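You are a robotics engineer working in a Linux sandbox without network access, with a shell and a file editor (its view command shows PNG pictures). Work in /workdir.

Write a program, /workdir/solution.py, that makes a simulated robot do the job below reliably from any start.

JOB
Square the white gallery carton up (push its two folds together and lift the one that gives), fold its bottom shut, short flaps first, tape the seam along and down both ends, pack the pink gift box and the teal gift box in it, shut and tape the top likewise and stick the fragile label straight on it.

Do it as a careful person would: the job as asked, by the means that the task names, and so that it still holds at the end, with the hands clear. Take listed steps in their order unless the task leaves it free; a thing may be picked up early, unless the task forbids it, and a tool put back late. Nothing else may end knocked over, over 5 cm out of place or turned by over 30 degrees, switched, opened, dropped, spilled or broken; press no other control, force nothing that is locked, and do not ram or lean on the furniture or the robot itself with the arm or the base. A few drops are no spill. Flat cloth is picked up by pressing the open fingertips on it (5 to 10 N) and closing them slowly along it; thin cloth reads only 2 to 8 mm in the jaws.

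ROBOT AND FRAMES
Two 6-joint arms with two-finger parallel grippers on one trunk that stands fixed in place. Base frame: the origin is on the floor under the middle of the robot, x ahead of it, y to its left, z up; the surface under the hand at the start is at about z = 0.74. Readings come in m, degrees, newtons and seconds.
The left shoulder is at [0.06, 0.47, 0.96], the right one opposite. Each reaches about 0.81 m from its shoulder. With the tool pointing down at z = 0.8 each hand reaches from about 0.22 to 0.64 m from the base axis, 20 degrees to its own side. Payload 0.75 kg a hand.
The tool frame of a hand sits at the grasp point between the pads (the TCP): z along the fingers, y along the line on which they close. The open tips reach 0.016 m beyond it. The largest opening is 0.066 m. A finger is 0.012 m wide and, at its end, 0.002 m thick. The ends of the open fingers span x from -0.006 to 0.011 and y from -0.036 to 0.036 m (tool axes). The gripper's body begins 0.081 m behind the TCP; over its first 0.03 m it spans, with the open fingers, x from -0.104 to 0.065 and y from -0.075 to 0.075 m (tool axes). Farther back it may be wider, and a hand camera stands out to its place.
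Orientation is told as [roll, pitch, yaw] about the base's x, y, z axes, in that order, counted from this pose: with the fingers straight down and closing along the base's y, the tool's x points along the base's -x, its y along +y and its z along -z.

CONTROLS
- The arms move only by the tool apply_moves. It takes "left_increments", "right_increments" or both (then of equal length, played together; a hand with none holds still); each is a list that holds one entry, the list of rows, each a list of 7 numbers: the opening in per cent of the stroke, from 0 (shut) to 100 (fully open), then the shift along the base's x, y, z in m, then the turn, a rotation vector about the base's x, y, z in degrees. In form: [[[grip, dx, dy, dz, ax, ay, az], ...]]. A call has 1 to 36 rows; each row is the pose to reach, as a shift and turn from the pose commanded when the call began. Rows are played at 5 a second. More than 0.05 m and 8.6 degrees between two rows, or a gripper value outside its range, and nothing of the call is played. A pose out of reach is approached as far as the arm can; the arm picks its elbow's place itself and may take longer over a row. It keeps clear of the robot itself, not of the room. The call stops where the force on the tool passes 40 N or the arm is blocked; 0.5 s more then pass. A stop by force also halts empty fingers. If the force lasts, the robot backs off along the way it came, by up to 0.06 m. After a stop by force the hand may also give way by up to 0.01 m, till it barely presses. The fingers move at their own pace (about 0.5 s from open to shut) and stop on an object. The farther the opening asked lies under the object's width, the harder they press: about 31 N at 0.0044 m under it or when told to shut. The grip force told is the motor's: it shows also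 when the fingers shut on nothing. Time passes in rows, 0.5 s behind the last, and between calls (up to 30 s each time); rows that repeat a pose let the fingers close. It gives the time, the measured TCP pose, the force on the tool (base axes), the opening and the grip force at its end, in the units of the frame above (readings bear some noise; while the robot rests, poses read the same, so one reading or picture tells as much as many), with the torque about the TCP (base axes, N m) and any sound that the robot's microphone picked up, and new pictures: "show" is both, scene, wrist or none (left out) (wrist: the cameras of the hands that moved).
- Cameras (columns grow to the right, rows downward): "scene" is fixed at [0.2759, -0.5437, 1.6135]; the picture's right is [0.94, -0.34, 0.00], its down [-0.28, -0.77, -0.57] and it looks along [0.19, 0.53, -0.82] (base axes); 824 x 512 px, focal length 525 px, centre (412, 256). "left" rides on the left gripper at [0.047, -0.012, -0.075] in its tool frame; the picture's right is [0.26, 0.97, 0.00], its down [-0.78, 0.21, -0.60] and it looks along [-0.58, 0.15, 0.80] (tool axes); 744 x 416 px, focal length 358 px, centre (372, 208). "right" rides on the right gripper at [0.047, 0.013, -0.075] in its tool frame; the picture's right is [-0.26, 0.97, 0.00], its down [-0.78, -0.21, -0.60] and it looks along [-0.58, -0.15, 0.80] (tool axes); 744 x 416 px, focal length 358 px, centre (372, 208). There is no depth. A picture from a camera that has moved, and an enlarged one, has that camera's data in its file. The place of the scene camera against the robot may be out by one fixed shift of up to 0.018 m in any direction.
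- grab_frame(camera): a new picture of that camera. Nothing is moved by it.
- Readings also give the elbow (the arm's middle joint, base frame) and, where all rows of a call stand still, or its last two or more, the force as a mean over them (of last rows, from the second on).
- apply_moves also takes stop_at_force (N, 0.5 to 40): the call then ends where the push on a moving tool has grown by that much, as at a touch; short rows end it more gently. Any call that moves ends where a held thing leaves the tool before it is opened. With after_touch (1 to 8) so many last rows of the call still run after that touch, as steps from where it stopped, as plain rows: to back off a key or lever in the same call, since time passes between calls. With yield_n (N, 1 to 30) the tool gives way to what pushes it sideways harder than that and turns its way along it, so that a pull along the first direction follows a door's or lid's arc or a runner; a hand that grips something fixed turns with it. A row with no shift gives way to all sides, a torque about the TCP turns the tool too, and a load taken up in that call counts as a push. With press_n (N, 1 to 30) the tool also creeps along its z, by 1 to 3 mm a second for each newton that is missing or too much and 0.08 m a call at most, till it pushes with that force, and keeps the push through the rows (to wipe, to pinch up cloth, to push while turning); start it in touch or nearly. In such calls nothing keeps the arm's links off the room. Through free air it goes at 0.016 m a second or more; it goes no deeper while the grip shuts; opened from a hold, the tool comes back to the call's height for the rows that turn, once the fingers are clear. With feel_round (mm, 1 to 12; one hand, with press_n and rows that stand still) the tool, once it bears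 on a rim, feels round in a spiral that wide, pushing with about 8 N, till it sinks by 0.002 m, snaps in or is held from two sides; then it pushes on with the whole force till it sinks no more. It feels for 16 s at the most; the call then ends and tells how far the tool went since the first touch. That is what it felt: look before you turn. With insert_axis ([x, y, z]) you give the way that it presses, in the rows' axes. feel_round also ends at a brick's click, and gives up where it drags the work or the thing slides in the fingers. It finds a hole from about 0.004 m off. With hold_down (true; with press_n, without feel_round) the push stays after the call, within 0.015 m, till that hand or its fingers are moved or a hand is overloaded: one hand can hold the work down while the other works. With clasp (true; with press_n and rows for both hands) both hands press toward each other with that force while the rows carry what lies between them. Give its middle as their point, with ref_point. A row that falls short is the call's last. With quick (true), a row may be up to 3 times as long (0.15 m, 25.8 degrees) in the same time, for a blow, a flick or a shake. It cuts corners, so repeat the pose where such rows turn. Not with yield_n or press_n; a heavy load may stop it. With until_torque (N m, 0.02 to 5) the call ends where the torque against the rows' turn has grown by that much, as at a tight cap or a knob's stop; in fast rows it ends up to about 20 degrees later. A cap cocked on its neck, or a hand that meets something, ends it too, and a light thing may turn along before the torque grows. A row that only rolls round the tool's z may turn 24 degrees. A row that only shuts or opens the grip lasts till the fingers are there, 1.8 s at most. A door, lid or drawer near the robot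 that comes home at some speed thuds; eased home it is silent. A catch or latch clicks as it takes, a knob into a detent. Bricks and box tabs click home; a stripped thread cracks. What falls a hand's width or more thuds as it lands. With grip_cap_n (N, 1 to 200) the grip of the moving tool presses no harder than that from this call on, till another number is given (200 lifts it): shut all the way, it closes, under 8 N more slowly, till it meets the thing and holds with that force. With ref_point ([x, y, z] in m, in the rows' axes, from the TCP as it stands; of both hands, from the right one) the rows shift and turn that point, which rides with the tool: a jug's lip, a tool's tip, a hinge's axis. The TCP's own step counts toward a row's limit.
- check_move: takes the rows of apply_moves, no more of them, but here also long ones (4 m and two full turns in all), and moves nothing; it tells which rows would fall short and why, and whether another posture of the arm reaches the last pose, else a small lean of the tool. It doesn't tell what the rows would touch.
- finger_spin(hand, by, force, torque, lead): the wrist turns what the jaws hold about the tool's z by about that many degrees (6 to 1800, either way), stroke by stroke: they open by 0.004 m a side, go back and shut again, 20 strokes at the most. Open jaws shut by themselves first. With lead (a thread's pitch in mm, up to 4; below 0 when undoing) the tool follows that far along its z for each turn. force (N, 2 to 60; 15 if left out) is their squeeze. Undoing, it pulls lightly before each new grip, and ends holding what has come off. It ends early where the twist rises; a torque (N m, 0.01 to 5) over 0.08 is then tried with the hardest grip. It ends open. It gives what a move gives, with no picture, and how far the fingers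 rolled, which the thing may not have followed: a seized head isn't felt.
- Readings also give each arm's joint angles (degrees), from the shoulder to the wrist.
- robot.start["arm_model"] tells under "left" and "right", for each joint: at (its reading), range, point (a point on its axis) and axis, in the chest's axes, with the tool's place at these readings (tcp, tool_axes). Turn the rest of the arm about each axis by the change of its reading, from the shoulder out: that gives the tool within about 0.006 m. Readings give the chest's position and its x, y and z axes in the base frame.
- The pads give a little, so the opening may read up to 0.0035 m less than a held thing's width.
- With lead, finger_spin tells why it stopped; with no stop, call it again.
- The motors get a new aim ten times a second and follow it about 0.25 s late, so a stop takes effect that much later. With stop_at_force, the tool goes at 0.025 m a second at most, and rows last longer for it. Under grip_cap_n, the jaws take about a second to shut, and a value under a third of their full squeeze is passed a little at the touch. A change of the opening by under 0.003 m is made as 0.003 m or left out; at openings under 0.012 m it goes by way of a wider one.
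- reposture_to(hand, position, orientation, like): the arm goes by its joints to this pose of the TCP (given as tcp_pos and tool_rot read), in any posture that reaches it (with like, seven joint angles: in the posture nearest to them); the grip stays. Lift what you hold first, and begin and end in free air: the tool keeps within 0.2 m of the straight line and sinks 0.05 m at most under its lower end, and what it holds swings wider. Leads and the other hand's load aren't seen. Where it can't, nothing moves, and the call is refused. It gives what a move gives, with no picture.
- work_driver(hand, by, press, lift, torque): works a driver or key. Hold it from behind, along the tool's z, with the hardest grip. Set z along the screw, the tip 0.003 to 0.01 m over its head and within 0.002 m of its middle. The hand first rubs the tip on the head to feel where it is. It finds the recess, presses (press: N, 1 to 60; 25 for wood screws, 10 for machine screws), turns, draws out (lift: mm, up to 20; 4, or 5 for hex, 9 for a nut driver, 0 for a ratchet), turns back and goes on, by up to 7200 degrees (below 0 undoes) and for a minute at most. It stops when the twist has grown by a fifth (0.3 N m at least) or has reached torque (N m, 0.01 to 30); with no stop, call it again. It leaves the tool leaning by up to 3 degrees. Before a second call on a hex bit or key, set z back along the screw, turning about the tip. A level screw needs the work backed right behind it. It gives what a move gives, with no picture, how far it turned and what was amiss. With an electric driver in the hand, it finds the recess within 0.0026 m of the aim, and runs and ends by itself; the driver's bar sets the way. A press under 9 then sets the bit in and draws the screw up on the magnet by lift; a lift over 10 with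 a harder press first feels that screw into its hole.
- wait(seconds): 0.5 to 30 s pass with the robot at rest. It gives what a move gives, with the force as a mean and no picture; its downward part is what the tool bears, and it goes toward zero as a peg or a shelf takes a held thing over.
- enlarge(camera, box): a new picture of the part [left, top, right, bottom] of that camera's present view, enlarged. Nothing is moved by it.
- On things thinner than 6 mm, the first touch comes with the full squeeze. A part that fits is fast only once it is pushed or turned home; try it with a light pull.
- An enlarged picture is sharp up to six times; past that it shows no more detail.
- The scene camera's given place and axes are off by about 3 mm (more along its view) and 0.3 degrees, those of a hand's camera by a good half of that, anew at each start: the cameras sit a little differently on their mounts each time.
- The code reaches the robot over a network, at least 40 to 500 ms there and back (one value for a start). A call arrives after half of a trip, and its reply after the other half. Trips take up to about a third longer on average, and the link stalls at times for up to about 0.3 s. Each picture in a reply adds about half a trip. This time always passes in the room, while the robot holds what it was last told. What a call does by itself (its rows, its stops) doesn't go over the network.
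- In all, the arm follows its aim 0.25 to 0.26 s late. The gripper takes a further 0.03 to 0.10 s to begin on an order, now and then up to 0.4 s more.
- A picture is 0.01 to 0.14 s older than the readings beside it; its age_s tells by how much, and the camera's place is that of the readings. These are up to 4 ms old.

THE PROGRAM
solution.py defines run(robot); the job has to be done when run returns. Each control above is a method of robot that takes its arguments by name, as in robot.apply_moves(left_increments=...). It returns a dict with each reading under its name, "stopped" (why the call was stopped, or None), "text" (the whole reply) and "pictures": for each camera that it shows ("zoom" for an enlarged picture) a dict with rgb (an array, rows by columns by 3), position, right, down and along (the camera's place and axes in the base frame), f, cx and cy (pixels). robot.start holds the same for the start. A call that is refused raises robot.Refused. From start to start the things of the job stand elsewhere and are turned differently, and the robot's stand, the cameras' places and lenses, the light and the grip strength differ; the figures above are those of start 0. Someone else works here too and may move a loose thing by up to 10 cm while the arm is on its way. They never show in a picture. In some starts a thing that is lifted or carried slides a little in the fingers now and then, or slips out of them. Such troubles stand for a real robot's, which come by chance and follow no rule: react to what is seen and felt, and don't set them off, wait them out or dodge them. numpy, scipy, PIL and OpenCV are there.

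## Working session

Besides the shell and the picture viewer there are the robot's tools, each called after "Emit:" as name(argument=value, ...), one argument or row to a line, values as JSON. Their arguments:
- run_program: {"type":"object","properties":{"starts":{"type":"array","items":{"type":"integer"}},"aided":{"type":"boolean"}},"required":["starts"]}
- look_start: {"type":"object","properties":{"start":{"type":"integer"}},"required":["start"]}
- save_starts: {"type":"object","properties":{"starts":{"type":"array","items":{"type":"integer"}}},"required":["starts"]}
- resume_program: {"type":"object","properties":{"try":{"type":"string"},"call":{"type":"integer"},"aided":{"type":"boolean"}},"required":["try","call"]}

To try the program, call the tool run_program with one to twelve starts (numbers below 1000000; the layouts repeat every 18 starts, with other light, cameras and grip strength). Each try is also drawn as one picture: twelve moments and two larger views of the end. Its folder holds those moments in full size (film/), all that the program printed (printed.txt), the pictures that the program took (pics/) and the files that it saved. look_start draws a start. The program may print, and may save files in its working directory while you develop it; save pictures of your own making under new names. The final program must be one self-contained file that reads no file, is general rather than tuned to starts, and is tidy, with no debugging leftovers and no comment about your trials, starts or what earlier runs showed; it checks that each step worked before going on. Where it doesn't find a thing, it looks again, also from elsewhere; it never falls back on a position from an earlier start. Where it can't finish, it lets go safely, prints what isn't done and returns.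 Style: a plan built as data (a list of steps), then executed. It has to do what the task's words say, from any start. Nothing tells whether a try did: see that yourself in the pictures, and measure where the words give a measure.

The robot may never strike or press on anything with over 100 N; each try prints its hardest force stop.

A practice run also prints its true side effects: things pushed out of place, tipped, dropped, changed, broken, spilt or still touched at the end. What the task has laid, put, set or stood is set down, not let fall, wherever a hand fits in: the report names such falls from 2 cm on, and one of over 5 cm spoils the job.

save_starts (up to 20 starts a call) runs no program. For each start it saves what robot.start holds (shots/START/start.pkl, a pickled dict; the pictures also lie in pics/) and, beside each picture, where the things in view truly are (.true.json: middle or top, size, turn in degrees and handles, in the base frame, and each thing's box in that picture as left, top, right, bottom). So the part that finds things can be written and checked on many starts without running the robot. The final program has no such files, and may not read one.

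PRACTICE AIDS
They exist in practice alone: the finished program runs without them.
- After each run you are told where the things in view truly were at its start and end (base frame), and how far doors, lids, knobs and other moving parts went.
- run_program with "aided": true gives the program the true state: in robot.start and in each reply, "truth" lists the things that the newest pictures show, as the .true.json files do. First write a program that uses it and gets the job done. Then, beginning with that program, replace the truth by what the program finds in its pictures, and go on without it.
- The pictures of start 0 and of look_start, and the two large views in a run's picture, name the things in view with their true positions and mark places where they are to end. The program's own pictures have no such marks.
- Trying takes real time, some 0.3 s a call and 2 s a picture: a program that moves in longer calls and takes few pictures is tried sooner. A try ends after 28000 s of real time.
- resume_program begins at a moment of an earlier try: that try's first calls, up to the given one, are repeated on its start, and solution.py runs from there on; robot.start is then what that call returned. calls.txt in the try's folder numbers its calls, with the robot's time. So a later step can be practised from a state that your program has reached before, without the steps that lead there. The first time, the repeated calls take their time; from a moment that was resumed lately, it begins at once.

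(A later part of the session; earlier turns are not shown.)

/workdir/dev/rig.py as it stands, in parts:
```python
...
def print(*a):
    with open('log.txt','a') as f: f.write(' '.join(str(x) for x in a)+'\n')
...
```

Emit:
run_program(
  starts=[7],
  aided=true,
)

```text
start 7: the program ran to its end; ended at 67 s after 39 calls; force stops 3, the hardest at 40 N; side effects: pk carton is still touched; pk coral is still touched; picture: runs/012_start7/film.png
truly, at the start (base frame, m): white gallery carton middle [0.42, -0.02, 0.742], turned -90.0 degrees; pink gift box middle [0.302, 0.265, 0.757], turned -81.0 degrees; white gallery carton inside top [0.375, -0.02, 0.813], turned -90.0 degrees; teal gift box middle [0.408, 0.231, 0.757], turned -88.0 degrees; fragile label middle [0.542, 0.253, 0.815], turned -86.0 degrees; white gallery carton left bottom flap middle [0.338, 0.01, 0.748], turned to 0.0 degrees (shut 90.0, open 0.0); white gallery carton front bottom flap middle [0.334, -0.02, 0.742], turned to 0.0 degrees (shut 90.0, open 0.0); white gallery carton left wall middle [0.42, 0.01, 0.748], turned to 2.0 degrees (shut 90.0, open 0.0); white gallery carton back bottom flap middle [0.334, -0.16, 0.751], turned to 0.0 degrees (shut 90.0, open 0.0); white gallery carton back wall middle [0.42, -0.16, 0.751], turned to 178.0 degrees (shut 90.0, open 0.0); white gallery carton left top flap middle [0.502, 0.01, 0.748], turned to 0.0 degrees (shut 90.0, open 0.0); white gallery carton front top flap middle [0.506, -0.02, 0.742], turned to 0.0 degrees (shut 90.0, open 0.0); white gallery carton back top flap middle [0.506, -0.16, 0.751], turned to 0.0 degrees (shut 90.0, open 0.0); label feeder middle [0.568, 0.254, 0.777], turned -86.0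 degrees
truly, at the end (base frame, m): white gallery carton middle [0.412, 0.054, 0.743], turned -90.0 degrees; pink gift box middle [0.302, 0.265, 0.757], turned -81.0 degrees; white gallery carton inside top [0.368, 0.053, 0.815], turned -90.0 degrees; teal gift box middle [0.407, 0.259, 0.757], turned -87.0 degrees; fragile label middle [0.542, 0.253, 0.815], turned -86.0 degrees; white gallery carton left wall middle [0.412, 0.084, 0.749], turned to 2.0 degrees (shut 90.0, open 0.0); white gallery carton left top flap middle [0.494, 0.084, 0.748], turned to -0.1 degrees (shut 90.0, open 0.0); white gallery carton left bottom flap middle [0.33, 0.084, 0.75], turned to 0.0 degrees (shut 90.0, open 0.0); white gallery carton right wall middle [0.412, -0.116, 0.745], turned to 2.0 degrees (shut 90.0, open 0.0); white gallery carton front top flap middle [0.498, 0.054, 0.742], turned to 0.5 degrees (shut 90.0, open 0.0); white gallery carton front bottom flap middle [0.326, 0.054, 0.744], turned to 0.2 degrees (shut 90.0, open 0.0); white gallery carton back wall middle [0.412, -0.086, 0.751], turned to 178.0 degrees (shut 90.0, open 0.0); white gallery carton back top flap middle [0.498, -0.086, 0.75], turned to 0.0 degrees (shut 90.0, open 0.0); white gallery carton back bottom flap middle [0.326, -0.086, 0.752], turned to 0.0 degrees (shut 90.0, open 0.0); label feeder middle [0.568, 0.254, 0.777], turned -86.0 degrees; red tape gun middle [0.45, -0.435, 0.769], turned 20.0 degrees
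truly, parts that move: white gallery carton left bottom flap turns from 90 (shut) to 0 (open) degrees: 0 at the start, 0 to 0 on the way, 0 at the end; white gallery carton front bottom flap turns from 90 (shut) to 0 (open) degrees: 0 at the start, 0 to 0.2 on the way, 0.2 at the end; white gallery carton left wall turns from 90 (shut) to 0 (open) degrees: 2 at the start, 2 to 2 on the way, 2 at the end; white gallery carton back bottom flap turns from 90 (shut) to 0 (open) degrees: 0 at the start, 0 to 0 on the way, 0 at the end; white gallery carton back wall turns from 90 (shut) to 0 (open) degrees: 178 at the start, 178 to 178 on the way, 178 at the end; white gallery carton left top flap turns from 90 (shut) to 0 (open) degrees: 0 at the start, -0.1 to 0 on the way, -0.1 at the end; white gallery carton front top flap turns from 90 (shut) to 0 (open) degrees: 0 at the start, 0 to 0.5 on the way, 0.5 at the end; white gallery carton back top flap turns from 90 (shut) to 0 (open) degrees: 0 at the start, 0 to 0 on the way, 0 at the end
```

```bash
cd /workdir; R=$(dev/last); echo $R; cat $R/log.txt
```

```text
/workdir/runs/012_start7
[3] t=6 l p[0.418  0.1035 0.775 ] e[-2  1  1] a0.4 F[-6.9  6.3  4.1] w0.0 g20.3
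[3] t=6 r p[ 0.4207 -0.2802  0.7776] e[1 1 3] a0.1 F[3.5 0.6 4.5] w0.0 g20.3
[5] t=12 l p[0.4213 0.1004 0.7581] e[0 0 0] a0.1 F[-2.8  1.2  1.6] w0.0 g20.6
[5] t=12 r p[ 0.4223 -0.2797  0.7561] e[0 0 0] a0.0 F[ 0.9 -0.3  3.9] w0.0 g20.6
dz 0.007
[6] t=14 l p[0.4248 0.0955 0.7584] e[4 0 2] a0.6 F[-11.3  12.1   8.6] w0.0 g20.7
[6] t=14 r p[ 0.428  -0.2733  0.7623] e[ 6  1 -1] a0.6 F[-6.  -3.3  2.4] w0.0 g20.8
[8] touch [0.423, -0.021, 0.742] -90.0 0 th 2.0 bot L0 F0 B0 top L0 F0 B0
[8] t=16 l p[0.4293 0.0885 0.7588] e[8 8 2] a0.5 F[-12.4  20.5  12.4] w0.0 g20.2
[8] t=16 r p[ 0.4316 -0.2683  0.7636] e[ 9 -9  0] a1.2 F[-11.5 -15.3   9.3] w0.0 g20.1
[10] t=20 r p[ 0.4375 -0.2677  0.7639] e[ 15 -22  -1] a2.4 F[ -8.7 -28.1  10. ] w0.0 g20.0
[10] [0.427, -0.021, 0.742] -90.0 0 th 2.0 bot L0 F0 B0 top L0 F0 B0
STOP 11 stopped in row 3 (left hand): the force on the tool passed its limit at 40 N (the readings are from after the stop); the commanded pose is now the measured one
[11] t=22 r p[ 0.4374 -0.2684  0.7639] e[0 0 0] a0.0 F[-2.1 -0.9  2. ] w0.0 g20.0
[11] [0.427, -0.021, 0.742] -90.0 0 th 2.0 bot L0 F0 B0 top L0 F0 B0
dz 0.005
[13] t=26 l p[0.4232 0.1135 0.7583] e[2 0 2] a0.4 F[-7.9  8.5  8.4] w0.0 g20.5
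[13] t=26 r p[ 0.4224 -0.2556  0.7591] e[ 0  1 -2] a0.2 F[-9.3 -3.6  3.1] w0.0 g20.5
[16] touch [0.42, -0.003, 0.742] -90.0 0 th 2.0 bot L0 F0 B0 top L-0 F0 B0
[16] t=29 l p[0.4264 0.1056 0.7584] e[5 7 1] a0.5 F[-13.9  21.2  14.8] w0.0 g20.8
[16] t=29 r p[ 0.4228 -0.2505  0.7616] e[ 1 -9  1] a0.7 F[-10.7 -15.7   7.5] w0.0 g20.4
[18] t=33 r p[ 0.4303 -0.2495  0.7614] e[  8 -22  -2] a2.1 F[ -9.6 -28.5  10.9] w0.0 g20.3
[18] [0.424, -0.003, 0.742] -89.0 0 th 2.0 bot L0 F0 B0 top L-0 F0 B0
STOP 19 stopped in row 4 (left hand): the force on the tool passed its limit at 40 N (the readings are from after the stop); the commanded pose is now the measured one
[19] t=35 r p[ 0.4298 -0.2504  0.7614] e[0 0 0] a0.0 F[-2.  -1.8  1.6] w0.0 g20.5
[19] [0.425, -0.003, 0.742] -89.0 0 th 2.0 bot L0 F0 B0 top L-0 F0 B0
dz 0.003
[21] t=38 l p[0.4218 0.1332 0.7577] e[1 1 2] a0.4 F[-7.3  7.6  7.5] w0.0 g20.1
[21] t=38 r p[ 0.4228 -0.2367  0.7577] e[ 1  1 -1] a0.2 F[-8.5 -4.6  3.6] w0.0 g20.6
[25] touch [0.42, 0.016, 0.742] -89.0 0 th 2.0 bot L0 F0 B0 top L-0 F0 B0
[25] t=43 l p[0.4253 0.1254 0.7579] e[4 8 1] a0.5 F[-12.5  18.7  13.3] w0.0 g20.8
[25] t=43 r p[ 0.4245 -0.2312  0.7596] e[ 2 -8  1] a0.5 F[-10.1 -14.7   8.5] w0.0 g20.4
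[27] t=47 r p[ 0.4303 -0.2306  0.7599] e[  8 -22  -1] a1.8 F[-11.8 -29.5  11.2] w0.0 g20.0
[27] [0.423, 0.016, 0.742] -89.0 0 th 2.0 bot L0 F0 B0 top L-0 F0 B0
STOP 28 stopped in row 4 (left hand): the force on the tool passed its limit at 40 N (the readings are from after the stop); the commanded pose is now the measured one
[28] t=48 r p[ 0.4298 -0.2315  0.7598] e[0 0 0] a0.0 F[-1.3 -1.7  1.7] w0.0 g20.4
[28] [0.425, 0.015, 0.742] -89.0 0 th 2.0 bot L0 F0 B0 top L-0 F0 B0
dz 0.009
[30] t=52 l p[0.4226 0.1498 0.7575] e[ 1 -1  1] a0.2 F[-9.7  6.   7.5] w0.0 g20.4
[30] t=52 r p[ 0.4214 -0.2193  0.7637] e[-1  0 -1] a0.2 F[-8.3 -4.8  3.7] w0.0 g20.5
[34] touch [0.42, 0.032, 0.742] -90.0 0 th 2.0 bot L0 F0 B0 top L-0 F0 B0
[34] t=56 l p[0.4253 0.1429 0.7574] e[4 7 0] a0.5 F[-12.9  17.9  13.3] w0.0 g20.8
[34] t=56 r p[ 0.4245 -0.2137  0.7645] e[ 2 -9 -1] a0.7 F[-10.4 -15.9   6.8] w0.0 g20.0
[36] t=61 r p[ 0.4301 -0.2128  0.7641] e[  8 -22  -3] a1.9 F[-10.5 -28.7   9. ] w0.0 g20.5
[36] [0.423, 0.032, 0.742] -89.0 0 th 2.0 bot L0 F0 B0 top L-0 F0 B0
[37] t=64 r p[ 0.4293 -0.2129  0.7663] e[  7 -26  -9] a2.6 F[  1.8 -23.5  -6.4] w0.0 g20.8
[37] [0.424, 0.032, 0.742] -89.0 0 th 2.0 bot L0 F0 B0 top L-0 F0 B0
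[39] [0.412, 0.054, 0.743] -90.0 1 th 2.0 bot L0 F0 B0 top L-0 F0 B0
```

```bash
cd /workdir; ls; ls dev runs; cat dev/kin.py dev/rig.py
```

```text
dev
pics
runs
shots
solution.py
start0
dev:
a1.py
a2.py
e1.py
e2.py
e3.py
e4.py
e5.py
e6.py
kin.py
last
mk
mont.py
ov.py
rig.py

runs:
002_start7
003_start7
004_start7
005_start7
006_start7
007_start7
008_start7
009_start7
010_start1
010_start7
011_start7
012_start7
import numpy as np
from scipy.spatial.transform import Rotation as Rot
R0=np.diag([-1.,1,-1])
def rx(a): return Rot.from_euler('x',a,degrees=True).as_matrix()
def ry(a): return Rot.from_euler('y',a,degrees=True).as_matrix()
def rz(a): return Rot.from_euler('z',a,degrees=True).as_matrix()
def rpy2R(r): return Rot.from_euler('xyz',r,degrees=True).as_matrix()@R0
def R2rpy(R): return Rot.from_matrix(R@R0.T).as_euler('xyz',degrees=True)
def unit(v):
    v=np.asarray(v,float); return v/np.linalg.norm(v)
CAM={'left':(np.array([0.047,-0.0127,-0.0747]),np.array([[0.256,0.967,0],[-0.776,0.206,-0.596],[-0.577,0.152,0.803]]).T),
     'right':(np.array([0.047,0.0127,-0.0755]),np.array([[-0.256,0.967,0],[-0.776,-0.206,-0.596],[-0.577,-0.153,0.803]]).T)}
for h in CAM: CAM[h]=(CAM[h][0],Rot.from_matrix(CAM[h][1]).as_matrix())
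SG={'left':-1,'right':1}
SH={'left':np.array([0.06,0.47,0.96]),'right':np.array([0.06,-0.47,0.96])}
def fk(h,q):
    s=SG[h]
    R=rz(s*q[0])@ry(q[1]); e=SH[h]+R@[0.06,0,0.3]
    R=R@ry(q[3]-90); w=e+R@[0.3,0,0]
    R=R@rx(s*q[4])@ry(q[5])@rx(s*q[6])
    T=R@np.array([[0,0,1],[0,1,0],[-1,0,0.]])
    return w+0.2*T[:,2],T,e,w
def ik(h,p,T,flip=False):
    s=SG[h]; w=np.asarray(p)-0.2*T[:,2]-SH[h]
    q0=np.degrees(np.arctan2(w[1],w[0])); r=np.hypot(w[0],w[1]); d=np.linalg.norm(w)
    a,b=np.hypot(.06,.3),.3
    if d>a+b: return None
    A=np.degrees(np.arccos((a*a+d*d-b*b)/(2*a*d))); B=np.degrees(np.arccos((a*a+b*b-d*d)/(2*a*b)))
    q1=np.degrees(np.arctan2(r,w[2]))-A-11.31; q3=180-B+11.31
    M=(rz(q0)@ry(q1+q3-90)).T@T@np.array([[0,0,1],[0,1,0],[-1,0,0.]]).T
    e=Rot.from_matrix(M).as_euler('XYX',degrees=True)
    if flip: e=np.array([(e[0]+360)%360-180,-e[1],(e[2]+360)%360-180])
    return np.array([s*q0,q1,0,q3,s*e[0],e[1],s*e[2]])
def look_pose(h,cam,target,down):
    z=unit(np.subtract(target,cam)); x=unit(np.cross(down,z)); y=np.cross(z,x)
    T=np.c_[x,y,z]@CAM[h][1].T
    return np.asarray(cam)-T@CAM[h][0],T
import pickle, os, json, glob, re
HANDS=('left','right')
def slerp(A,B,t): return Rot.from_rotvec(t*Rot.from_matrix(B@A.T).as_rotvec()).as_matrix()@A
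def angle(A,B): return np.degrees(Rot.from_matrix(B@A.T).magnitude())
FRIC=np.array([0.22,1.0,0,0.5,0.28,0.3,0.28])
def sag(q): return np.array([0,0.5+1.35*np.sin(np.radians(q[1]+11.3)),0,0.35,0,0,0])
def near_ik(h,p,T,q):
    c=[ik(h,p,T,f) for f in (False,True)]
    if c[0] is None: raise RuntimeError(f'{h} out of reach {np.round(p,3)}')
    c=[q+(x-q+180)%360-180 for x in c]
    n=min(c,key=lambda x:np.abs(x-q).sum())
    if (n<LO).any() or (n>HI).any(): raise RuntimeError(f'{h} limit {np.round(n)} {np.round(p,3)}')
    return n
class Rig:
    KEEP=('cmd','aim','lead','trim','grip','mem','truth')
    def __init__(s,robot):
        s.robot=robot; s.r=robot.start; s.n=0
        s.cmd={h:(s.pos(h),s.rot(h)) for h in HANDS}; s.aim=dict(s.cmd); s.grip={h:100. for h in HANDS}
        s.lead={h:np.zeros(7) for h in HANDS}; s.trim={h:np.zeros(3) for h in HANDS}
        s.truth={}; s.note(robot.start); s.mem={}
        if os.path.exists('/workdir/dev/resume.txt'):
            t,n=open('/workdir/dev/resume.txt').read().split()
            s.__dict__.update(pickle.load(open(glob.glob(f'/workdir/runs/{t}*')[0]+f'/st/{n}.pkl','rb'))); s.n=int(n); s.note(robot.start)
    def note(s,r):
        for t in r.get('truth') or []: s.truth[t['name'].replace('white gallery ','')]=t
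    def save(s):
        os.makedirs('st',exist_ok=True); pickle.dump({k:getattr(s,k) for k in s.KEEP+('r',) if k!='r'}|{'r':{k:v for k,v in s.r.items() if k!='pictures'}},open(f'st/{s.n}.pkl','wb'))
    def call(s,name,**k):
        s.save()
        r=getattr(s.robot,name)(**k); s.n+=1; s.note(r)
        s.r={**s.r,**r}; s.save()
        return r
    def pos(s,h): return np.array(s.r[h+'_tcp_pos'],float)
    def rot(s,h): return rpy2R(s.r[h+'_tool_rot'])
    def q(s,h): return np.array(s.r[h+'_joint angles'],float)
    def force(s,h): return np.array(s.r[h+'_ft_force'],float)
    def repose(s,h,p,T,like=None):
        like=ik(h,p,T) if like is None else like
        s.call('reposture_to',hand=h,position=[float(x) for x in p],orientation=[float(x) for x in R2rpy(T)],like=[float(x) for x in like])
        s.cmd[h]=(np.array(p,float),T); s.sync(h); s.save()
    def sync(s,h):
        s.aim[h]=(s.pos(h),s.rot(h)); s.trim[h]=np.zeros(3)
        s.lead[h]=near_ik(h,*s.cmd[h],s.q(h))-near_ik(h,*s.aim[h],s.q(h))
    def move(s,step=0.03,turn=5.5,hold=0,opts={},**paths):
        "paths: hand=[(p,T,grip)...]; None keeps"
        n=max(len(v) for v in paths.values()); rows={h:[] for h in paths}
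        cur={h:(*s.aim[h],s.grip[h]) for h in paths}
        for i in range(n):
            nxt={}
            for h,v in paths.items():
                w=tuple(v[min(i,len(v)-1)])+(None,None)
                nxt[h]=tuple(cur[h][j] if w[j] is None else (np.array(w[j],float) if j<2 else w[j]) for j in range(3))
            m=max(1,*[int(np.ceil(max(np.linalg.norm(nxt[h][0]-cur[h][0])/step,angle(cur[h][1],nxt[h][1])/turn)-1e-6)) for h in paths])
            for h in paths:
                a,b=cur[h],nxt[h]
                rows[h]+=[(a[0]+(b[0]-a[0])*t,slerp(a[1],b[1],t),a[2]+(b[2]-a[2])*t) for t in np.arange(1,m+1)/m]
            cur=nxt
        out={}
        for h in paths:
            rows[h]+=[rows[h][-1]]*hold
            q=near_ik(h,*s.aim[h],s.q(h)); lead=s.lead[h]; out[h]=[]
            for p,T,gr in rows[h]:
                qn=near_ik(h,p,T,q); dq=qn-q; q=qn
                lead=lead+(np.sign(dq)*FRIC-sag(q)-lead)*(1-np.exp(-np.abs(dq)/0.25))
                pc,Tc=fk(h,q+lead)[:2]
                out[h].append((pc+s.trim[h],Tc,gr,lead))
        N=len(next(iter(rows.values())))
        for i in range(0,N,36):
            k={}
            for h in paths:
                p0,T0=s.cmd[h]
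                k[h+'_increments']=[[[float(g),*map(float,p-p0),*map(float,Rot.from_matrix(T@T0.T).as_rotvec(degrees=True))] for p,T,g,_ in out[h][i:i+36]]]
            r=s.call('apply_moves',**k,**opts)
            extra=[l for l in r['text'].split('\n') if not l.startswith(('time','left_','right_','chest','left joints','right joints','stopped in','stops so far'))]
            if extra: print('TEXT',s.n,extra)
            if r['stopped']:
                j=int(re.search(r'row (\d+)',r['stopped']).group(1))-1 if 'row ' in r['stopped'] else 0
                if 'as was asked' not in r['stopped']: print('STOP',s.n,r['stopped'])
                for h in paths:
                    q=near_ik(h,s.pos(h),s.rot(h),s.q(h)); rest=fk(h,q-sag(q))[:2]
                    if "row's line" in r['stopped']:
                        line=[s.cmd[h]]+[o[:2] for o in out[h][i:i+36]]
                        (a,_),(b,T)=line[j],line[j+1]; u=unit(b-a+1e-9)
                        s.cmd[h]=(a+u*((s.pos(h)-a)@u)+rest[0]-s.pos(h)-0*u,T) if 0 else (a+u*((rest[0]-a)@u),T)
                    else: s.cmd[h]=rest
                    s.grip[h]=out[h][i+j][2]; s.sync(h)
                s.save(); return r
            for h in paths:
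                p,T,s.grip[h],s.lead[h]=out[h][i:i+36][-1]; s.cmd[h]=(p,T); s.aim[h]=rows[h][i:i+36][-1][:2]
            s.save()
        return r
    def servo(s,*hs,tol=0.001,n=3,axes=(1,1,1)):
        for _ in range(n):
            e={h:(s.aim[h][0]-s.pos(h))*axes for h in hs}
            e={h:v for h,v in e.items() if np.abs(v).max()>tol}
            if not e: break
            goal={h:[s.aim[h]] for h in e}
            for h,v in e.items(): s.aim[h]=(s.aim[h][0]-v,s.aim[h][1]); s.trim[h]=s.trim[h]+0.5*v
            s.move(**goal)
    def pic(s,cam): return s.call('grab_frame',camera=cam)['pictures'][cam]
    def zoom(s,cam,box): return s.call('enlarge',camera=cam,box=[int(b) for b in box])['pictures']['zoom']
    def st(s,*hs):
        for h in hs or HANDS:
            print(f"[{s.n}] t={s.r['time']:.0f} {h[0]} p{np.round(s.pos(h),4)} e{np.round((s.pos(h)-s.aim[h][0])*1000).astype(int)} a{angle(s.rot(h),s.aim[h][1]):.1f} F{s.force(h)} w{s.r[h+'_gripper_width']} g{s.r[h+'_gripper_force']}")
    def th(s): return s.truth['carton left wall']['now']
    def cs(s,tag=''):
        t=s.truth; c=t.get('carton',{})
        f=lambda e:' '.join(f"{w[0].upper()}{t[k]['now']:.0f}" for w in ('left','right','front','back') for k in [f'carton {w} {e} flap'] if k in t)
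        print(f'[{s.n}]{tag}',c.get('centre'),c.get('yaw'),c.get('tilt'),'th',s.th(),'bot',f('bottom'),'top',f('top'))
def tool(z,y):
    z=unit(z); y=unit(np.asarray(y,float)-z*np.dot(y,z)); return np.c_[np.cross(y,z),y,z]
def proj(pic,P):
    d=np.asarray(P,float)-pic['position']; z=d@pic['along']
    return np.stack([pic['cx']+pic['f']*(d@pic['right'])/z,pic['cy']+pic['f']*(d@pic['down'])/z],-1)
_log=[]
def print(*a):
    with open('log.txt','a') as f: f.write(' '.join(str(x) for x in a)+'\n')
def hand(yaw,pitch=0,roll=0):
    "pitch>0 lifts the fingers toward the yaw direction; roll about the tool"
    return rz(yaw)@ry(-pitch)@R0@rz(roll)
def tip(p,T,d=0.016): return np.asarray(p,float)-d*T[:,2]

LO=np.array([-175,-104,-1,2,-175,-105,-175.]); HI=np.array([175,70,1,178,175,126,175.])
def follow(h,q,poses):
    for i,(p,T) in enumerate(poses):
        c=[ik(h,p,T,f) for f in (False,True)]
        if c[0] is None: return f'row {i} out of reach {np.round(p,3)}'
        c=[q+(x-q+180)%360-180 for x in c]
        n=min(c,key=lambda x:np.abs(x-q).sum())
        if (n<LO).any() or (n>HI).any(): return f'row {i} limit {np.round(n)} {np.round(p,3)}'
        q=n
```

View /workdir/start0/pics/000_scene.png

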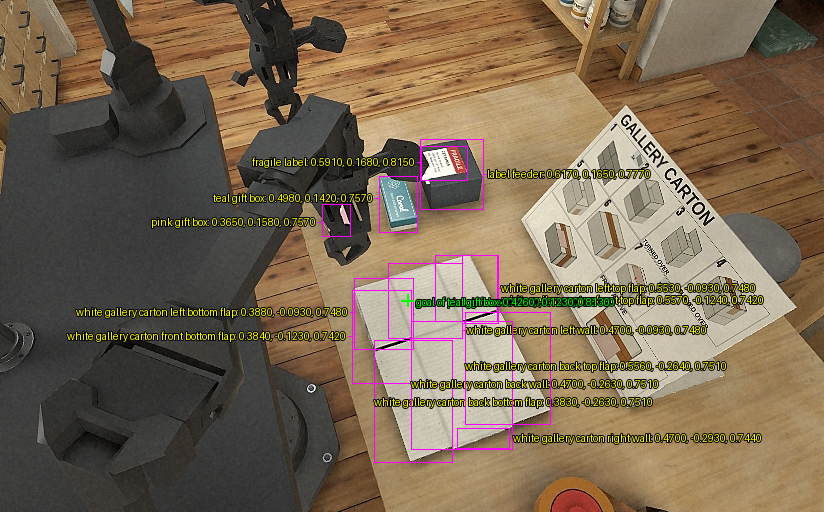

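```bash
cd /workdir; cat dev/e5.py; echo ------; cat dev/e6.py; echo -----; cat dev/mk; cat runs/012_start7/log.txt | tail -40; ls pics; python3 - <<'E'
import json
d=json.load(open('/workdir/shots/7/pics/000_scene.true.json')) if 0 else None
import glob
f=sorted(glob.glob('/workdir/shots/7/pics/*.true.json'));print(f)
seen=set()
for x in f:
    d=json.load(open(x))
    for t in (d if isinstance(d,list) else d.get('things',d)):
        if t['name'] in seen: continue
        seen.add(t['name']); print(t)
E
```

```text
def run(robot):
    g=Rig(robot)
    cx,cy,_=g.truth['carton']['centre']
    TL=rx(-30)@R0; TR=rx(22)@R0
    g.repose('left',tip([cx,cy+0.12,0.86],TL),TL); g.repose('right',tip([cx,cy-0.26,0.86],TR),TR)
    g.move(left=[(None,None,0),(tip([cx,cy+0.115,0.76],TL),TL)],right=[(None,None,0),(tip([cx,cy-0.255,0.76],TR),TR)]); g.st()
    g.move(left=[(tip([cx,cy+0.115,0.72],TL),)],step=0.003,opts=dict(stop_at_force=14))
    g.move(right=[(tip([cx,cy-0.255,0.72],TR),)],step=0.003,opts=dict(stop_at_force=14)); g.st()
    L=g.pos("left")-[0,0,0.001]; R=g.pos('right')
    for dz in (0.007,0.005,0.003,0.009):
        print('dz',dz)
        cy2=g.truth['carton']['centre'][1]-cy
        L1=L+[0,cy2,0]; R1=R+[0,cy2,dz]
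        g.move(right=[(R1+[0,-0.005,0],TR),(R1+[0,0.005,0],)],left=[(L1+[0,0.005,0.001],TL),(L1+[0,-0.005,-0.001],)],step=0.005); g.st(); g.servo("right",axes=(0,0,1),tol=0.0007)
        g.move(left=[(L1+[0,-0.02,0],)],right=[(R1+[0,0.02,0],)],step=0.005); g.cs(' touch'); g.st()
        g.zoom('right',[282,60,462,160])
        for d,z in ((0.030,0.002),(0.034,0.010)):
            r=g.move(left=[(L1+[0,-d+0.004,0],)],right=[(R1+[0,d+0.004,z],)],step=0.004,hold=12); g.st('right'); g.cs()
            if g.th()>6 or r['stopped']: break
        if g.th()>6: break
        g.move(left=[(L1+[0,-0.015,0.001],),(L1+[0,0.01,0.002],)],right=[(R1+[0,0.015,0],),(R1+[0,-0.01,0],)],step=0.01)
    g.zoom('scene',[330,120,630,340]); g.cs()
------
def run(robot):
    g=Rig(robot); rng=np.random.default_rng(int(abs(robot.start['left_tcp_pos'][0]*1e4)))
    data=[]
    C={'left':np.array([0.38,0.2,0.95]),'right':np.array([0.38,-0.2,0.95])}
    for h in HANDS: g.repose(h,C[h],R0)
    def rec():
        data.append({h:(ik(h,*g.cmd[h]),ik(h,g.pos(h),g.rot(h)),g.q(h),g.force(h)) for h in HANDS})
    rec()
    for i in range(90):
        goal={}
        for h in HANDS:
            while 1:
                if i%6==0:
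                    p=C[h]+rng.uniform(-1,1,3)*[0.12,0.08,0.08]; T=Rot.from_rotvec(rng.uniform(-1,1,3)*[25,25,50],degrees=True).as_matrix()@R0
                else:
                    sc=rng.choice([0.004,0.01,0.03]); p=g.cmd[h][0]+rng.uniform(-1,1,3)*sc; T=Rot.from_rotvec(rng.uniform(-1,1,3)*sc*150,degrees=True).as_matrix()@g.cmd[h][1]
                q=ik(h,p,T)
                if q is not None and q[1]<60 and 20<q[5]<120 and abs(q[6])<160 and p[2]>0.86: break
            goal[h]=[(p,T)]
        g.move(**goal); rec()
    pickle.dump(data,open('data.pkl','wb'))
-----
#!/bin/bash
# mk file [try call]
cd /workdir; cat dev/kin.py dev/rig.py $1 > solution.py
if [ -n "$2" ]; then echo "$2 $3" > dev/resume.txt; else rm -f dev/resume.txt; fi
[8] t=16 l p[0.4293 0.0885 0.7588] e[8 8 2] a0.5 F[-12.4  20.5  12.4] w0.0 g20.2
[8] t=16 r p[ 0.4316 -0.2683  0.7636] e[ 9 -9  0] a1.2 F[-11.5 -15.3   9.3] w0.0 g20.1
[10] t=20 r p[ 0.4375 -0.2677  0.7639] e[ 15 -22  -1] a2.4 F[ -8.7 -28.1  10. ] w0.0 g20.0
[10] [0.427, -0.021, 0.742] -90.0 0 th 2.0 bot L0 F0 B0 top L0 F0 B0
STOP 11 stopped in row 3 (left hand): the force on the tool passed its limit at 40 N (the readings are from after the stop); the commanded pose is now the measured one
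[11] t=22 r p[ 0.4374 -0.2684  0.7639] e[0 0 0] a0.0 F[-2.1 -0.9  2. ] w0.0 g20.0
[11] [0.427, -0.021, 0.742] -90.0 0 th 2.0 bot L0 F0 B0 top L0 F0 B0
dz 0.005
[13] t=26 l p[0.4232 0.1135 0.7583] e[2 0 2] a0.4 F[-7.9  8.5  8.4] w0.0 g20.5
[13] t=26 r p[ 0.4224 -0.2556  0.7591] e[ 0  1 -2] a0.2 F[-9.3 -3.6  3.1] w0.0 g20.5
[16] touch [0.42, -0.003, 0.742] -90.0 0 th 2.0 bot L0 F0 B0 top L-0 F0 B0
[16] t=29 l p[0.4264 0.1056 0.7584] e[5 7 1] a0.5 F[-13.9  21.2  14.8] w0.0 g20.8
[16] t=29 r p[ 0.4228 -0.2505  0.7616] e[ 1 -9  1] a0.7 F[-10.7 -15.7   7.5] w0.0 g20.4
[18] t=33 r p[ 0.4303 -0.2495  0.7614] e[  8 -22  -2] a2.1 F[ -9.6 -28.5  10.9] w0.0 g20.3
[18] [0.424, -0.003, 0.742] -89.0 0 th 2.0 bot L0 F0 B0 top L-0 F0 B0
STOP 19 stopped in row 4 (left hand): the force on the tool passed its limit at 40 N (the readings are from after the stop); the commanded pose is now the measured one
[19] t=35 r p[ 0.4298 -0.2504  0.7614] e[0 0 0] a0.0 F[-2.  -1.8  1.6] w0.0 g20.5
[19] [0.425, -0.003, 0.742] -89.0 0 th 2.0 bot L0 F0 B0 top L-0 F0 B0
dz 0.003
[21] t=38 l p[0.4218 0.1332 0.7577] e[1 1 2] a0.4 F[-7.3  7.6  7.5] w0.0 g20.1
[21] t=38 r p[ 0.4228 -0.2367  0.7577] e[ 1  1 -1] a0.2 F[-8.5 -4.6  3.6] w0.0 g20.6
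[25] touch [0.42, 0.016, 0.742] -89.0 0 th 2.0 bot L0 F0 B0 top L-0 F0 B0
[25] t=43 l p[0.4253 0.1254 0.7579] e[4 8 1] a0.5 F[-12.5  18.7  13.3] w0.0 g20.8
[25] t=43 r p[ 0.4245 -0.2312  0.7596] e[ 2 -8  1] a0.5 F[-10.1 -14.7   8.5] w0.0 g20.4
[27] t=47 r p[ 0.4303 -0.2306  0.7599] e[  8 -22  -1] a1.8 F[-11.8 -29.5  11.2] w0.0 g20.0
[27] [0.423, 0.016, 0.742] -89.0 0 th 2.0 bot L0 F0 B0 top L-0 F0 B0
STOP 28 stopped in row 4 (left hand): the force on the tool passed its limit at 40 N (the readings are from after the stop); the commanded pose is now the measured one
[28] t=48 r p[ 0.4298 -0.2315  0.7598] e[0 0 0] a0.0 F[-1.3 -1.7  1.7] w0.0 g20.4
[28] [0.425, 0.015, 0.742] -89.0 0 th 2.0 bot L0 F0 B0 top L-0 F0 B0
dz 0.009
[30] t=52 l p[0.4226 0.1498 0.7575] e[ 1 -1  1] a0.2 F[-9.7  6.   7.5] w0.0 g20.4
[30] t=52 r p[ 0.4214 -0.2193  0.7637] e[-1  0 -1] a0.2 F[-8.3 -4.8  3.7] w0.0 g20.5
[34] touch [0.42, 0.032, 0.742] -90.0 0 th 2.0 bot L0 F0 B0 top L-0 F0 B0
[34] t=56 l p[0.4253 0.1429 0.7574] e[4 7 0] a0.5 F[-12.9  17.9  13.3] w0.0 g20.8
[34] t=56 r p[ 0.4245 -0.2137  0.7645] e[ 2 -9 -1] a0.7 F[-10.4 -15.9   6.8] w0.0 g20.0
[36] t=61 r p[ 0.4301 -0.2128  0.7641] e[  8 -22  -3] a1.9 F[-10.5 -28.7   9. ] w0.0 g20.5
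[36] [0.423, 0.032, 0.742] -89.0 0 th 2.0 bot L0 F0 B0 top L-0 F0 B0
[37] t=64 r p[ 0.4293 -0.2129  0.7663] e[  7 -26  -9] a2.6 F[  1.8 -23.5  -6.4] w0.0 g20.8
[37] [0.424, 0.032, 0.742] -89.0 0 th 2.0 bot L0 F0 B0 top L-0 F0 B0
[39] [0.412, 0.054, 0.743] -90.0 1 th 2.0 bot L0 F0 B0 top L-0 F0 B0
m.png
m_scene0.png
m_scene1.png
m_scene2.png
r023.png
r024.png
['/workdir/shots/7/pics/000_left.true.json', '/workdir/shots/7/pics/000_right.true.json', '/workdir/shots/7/pics/000_scene.true.json']
{'name': 'white gallery carton', 'centre': [0.42, -0.02, 0.742], 'size': [0.2, 0.101, 0.004], 'yaw': -90.0, 'tilt': 0, 'foot_top_z': [0.74, 0.743]}
{'name': 'pink gift box', 'centre': [0.302, 0.265, 0.757], 'size': [0.125, 0.056, 0.034], 'yaw': -81.0, 'tilt': 0, 'foot_top_z': [0.74, 0.774]}
{'name': 'white gallery carton inside', 'top': [0.375, -0.02, 0.813], 'size': [0.188, 0.128], 'yaw': -90.0}
{'name': 'teal gift box', 'centre': [0.408, 0.231, 0.757], 'size': [0.125, 0.056, 0.034], 'yaw': -88.0, 'tilt': 0, 'foot_top_z': [0.74, 0.774], 'box': [135, 0, 279, 37]}
{'name': 'fragile label', 'centre': [0.542, 0.253, 0.815], 'size': [0.076, 0.114, 0.0], 'yaw': -86.0, 'tilt': 0, 'foot_top_z': [0.814, 0.816], 'box': [157, 81, 246, 201]}
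{'name': 'white gallery carton left bottom flap', 'centre': [0.338, 0.01, 0.748], 'handles': [[0.31, -0.012, 0.749]], 'moves': 'turns', 'axis': [0.0, -1.0, 0.03], 'pivot': [0.373, 0.01, 0.748], 'now': 0.0, 'shut_open': [90.0, 0.0]}
{'name': 'white gallery carton front bottom flap', 'centre': [0.334, -0.02, 0.742], 'handles': [[0.306, 0.012, 0.742]], 'moves': 'turns', 'axis': [0.0, 1.0, 0.0], 'pivot': [0.369, -0.02, 0.742], 'now': 0.0, 'shut_open': [90.0, 0.0]}
{'name': 'white gallery carton left wall', 'centre': [0.42, 0.01, 0.748], 'moves': 'turns', 'axis': [-1.0, 0.0, 0.0], 'pivot': [0.42, -0.06, 0.749], 'now': 2.0, 'shut_open': [90.0, 0.0]}
{'name': 'white gallery carton back bottom flap', 'centre': [0.334, -0.16, 0.751], 'handles': [[0.306, -0.192, 0.751]], 'moves': 'turns', 'axis': [0.0, -1.0, 0.0], 'pivot': [0.369, -0.16, 0.751], 'now': 0.0, 'shut_open': [90.0, 0.0]}
{'name': 'white gallery carton back wall', 'centre': [0.42, -0.16, 0.751], 'moves': 'turns', 'axis': [-1.0, 0.0, 0.0], 'pivot': [0.42, -0.26, 0.749], 'now': 178.0, 'shut_open': [90.0, 0.0]}
{'name': 'white gallery carton left top flap', 'centre': [0.502, 0.01, 0.748], 'handles': [[0.53, 0.01, 0.748]], 'moves': 'turns', 'axis': [0.0, 1.0, -0.03], 'pivot': [0.467, 0.01, 0.748], 'now': 0.0, 'shut_open': [90.0, 0.0], 'box': [0, 0, 45, 72]}
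{'name': 'white gallery carton front top flap', 'centre': [0.506, -0.02, 0.742], 'handles': [[0.534, -0.02, 0.742]], 'moves': 'turns', 'axis': [0.0, -1.0, 0.0], 'pivot': [0.471, -0.02, 0.742], 'now': 0.0, 'shut_open': [90.0, 0.0], 'box': [0, 0, 48, 75]}
{'name': 'white gallery carton back top flap', 'centre': [0.506, -0.16, 0.751], 'handles': [[0.534, -0.16, 0.751]], 'moves': 'turns', 'axis': [0.0, 1.0, 0.0], 'pivot': [0.471, -0.16, 0.751], 'now': 0.0, 'shut_open': [90.0, 0.0]}
{'name': 'label feeder', 'centre': [0.568, 0.254, 0.777], 'size': [0.12, 0.118, 0.075], 'yaw': -86.0, 'tilt': 0, 'foot_top_z': [0.74, 0.815], 'box': [210, 105, 280, 222]}
```

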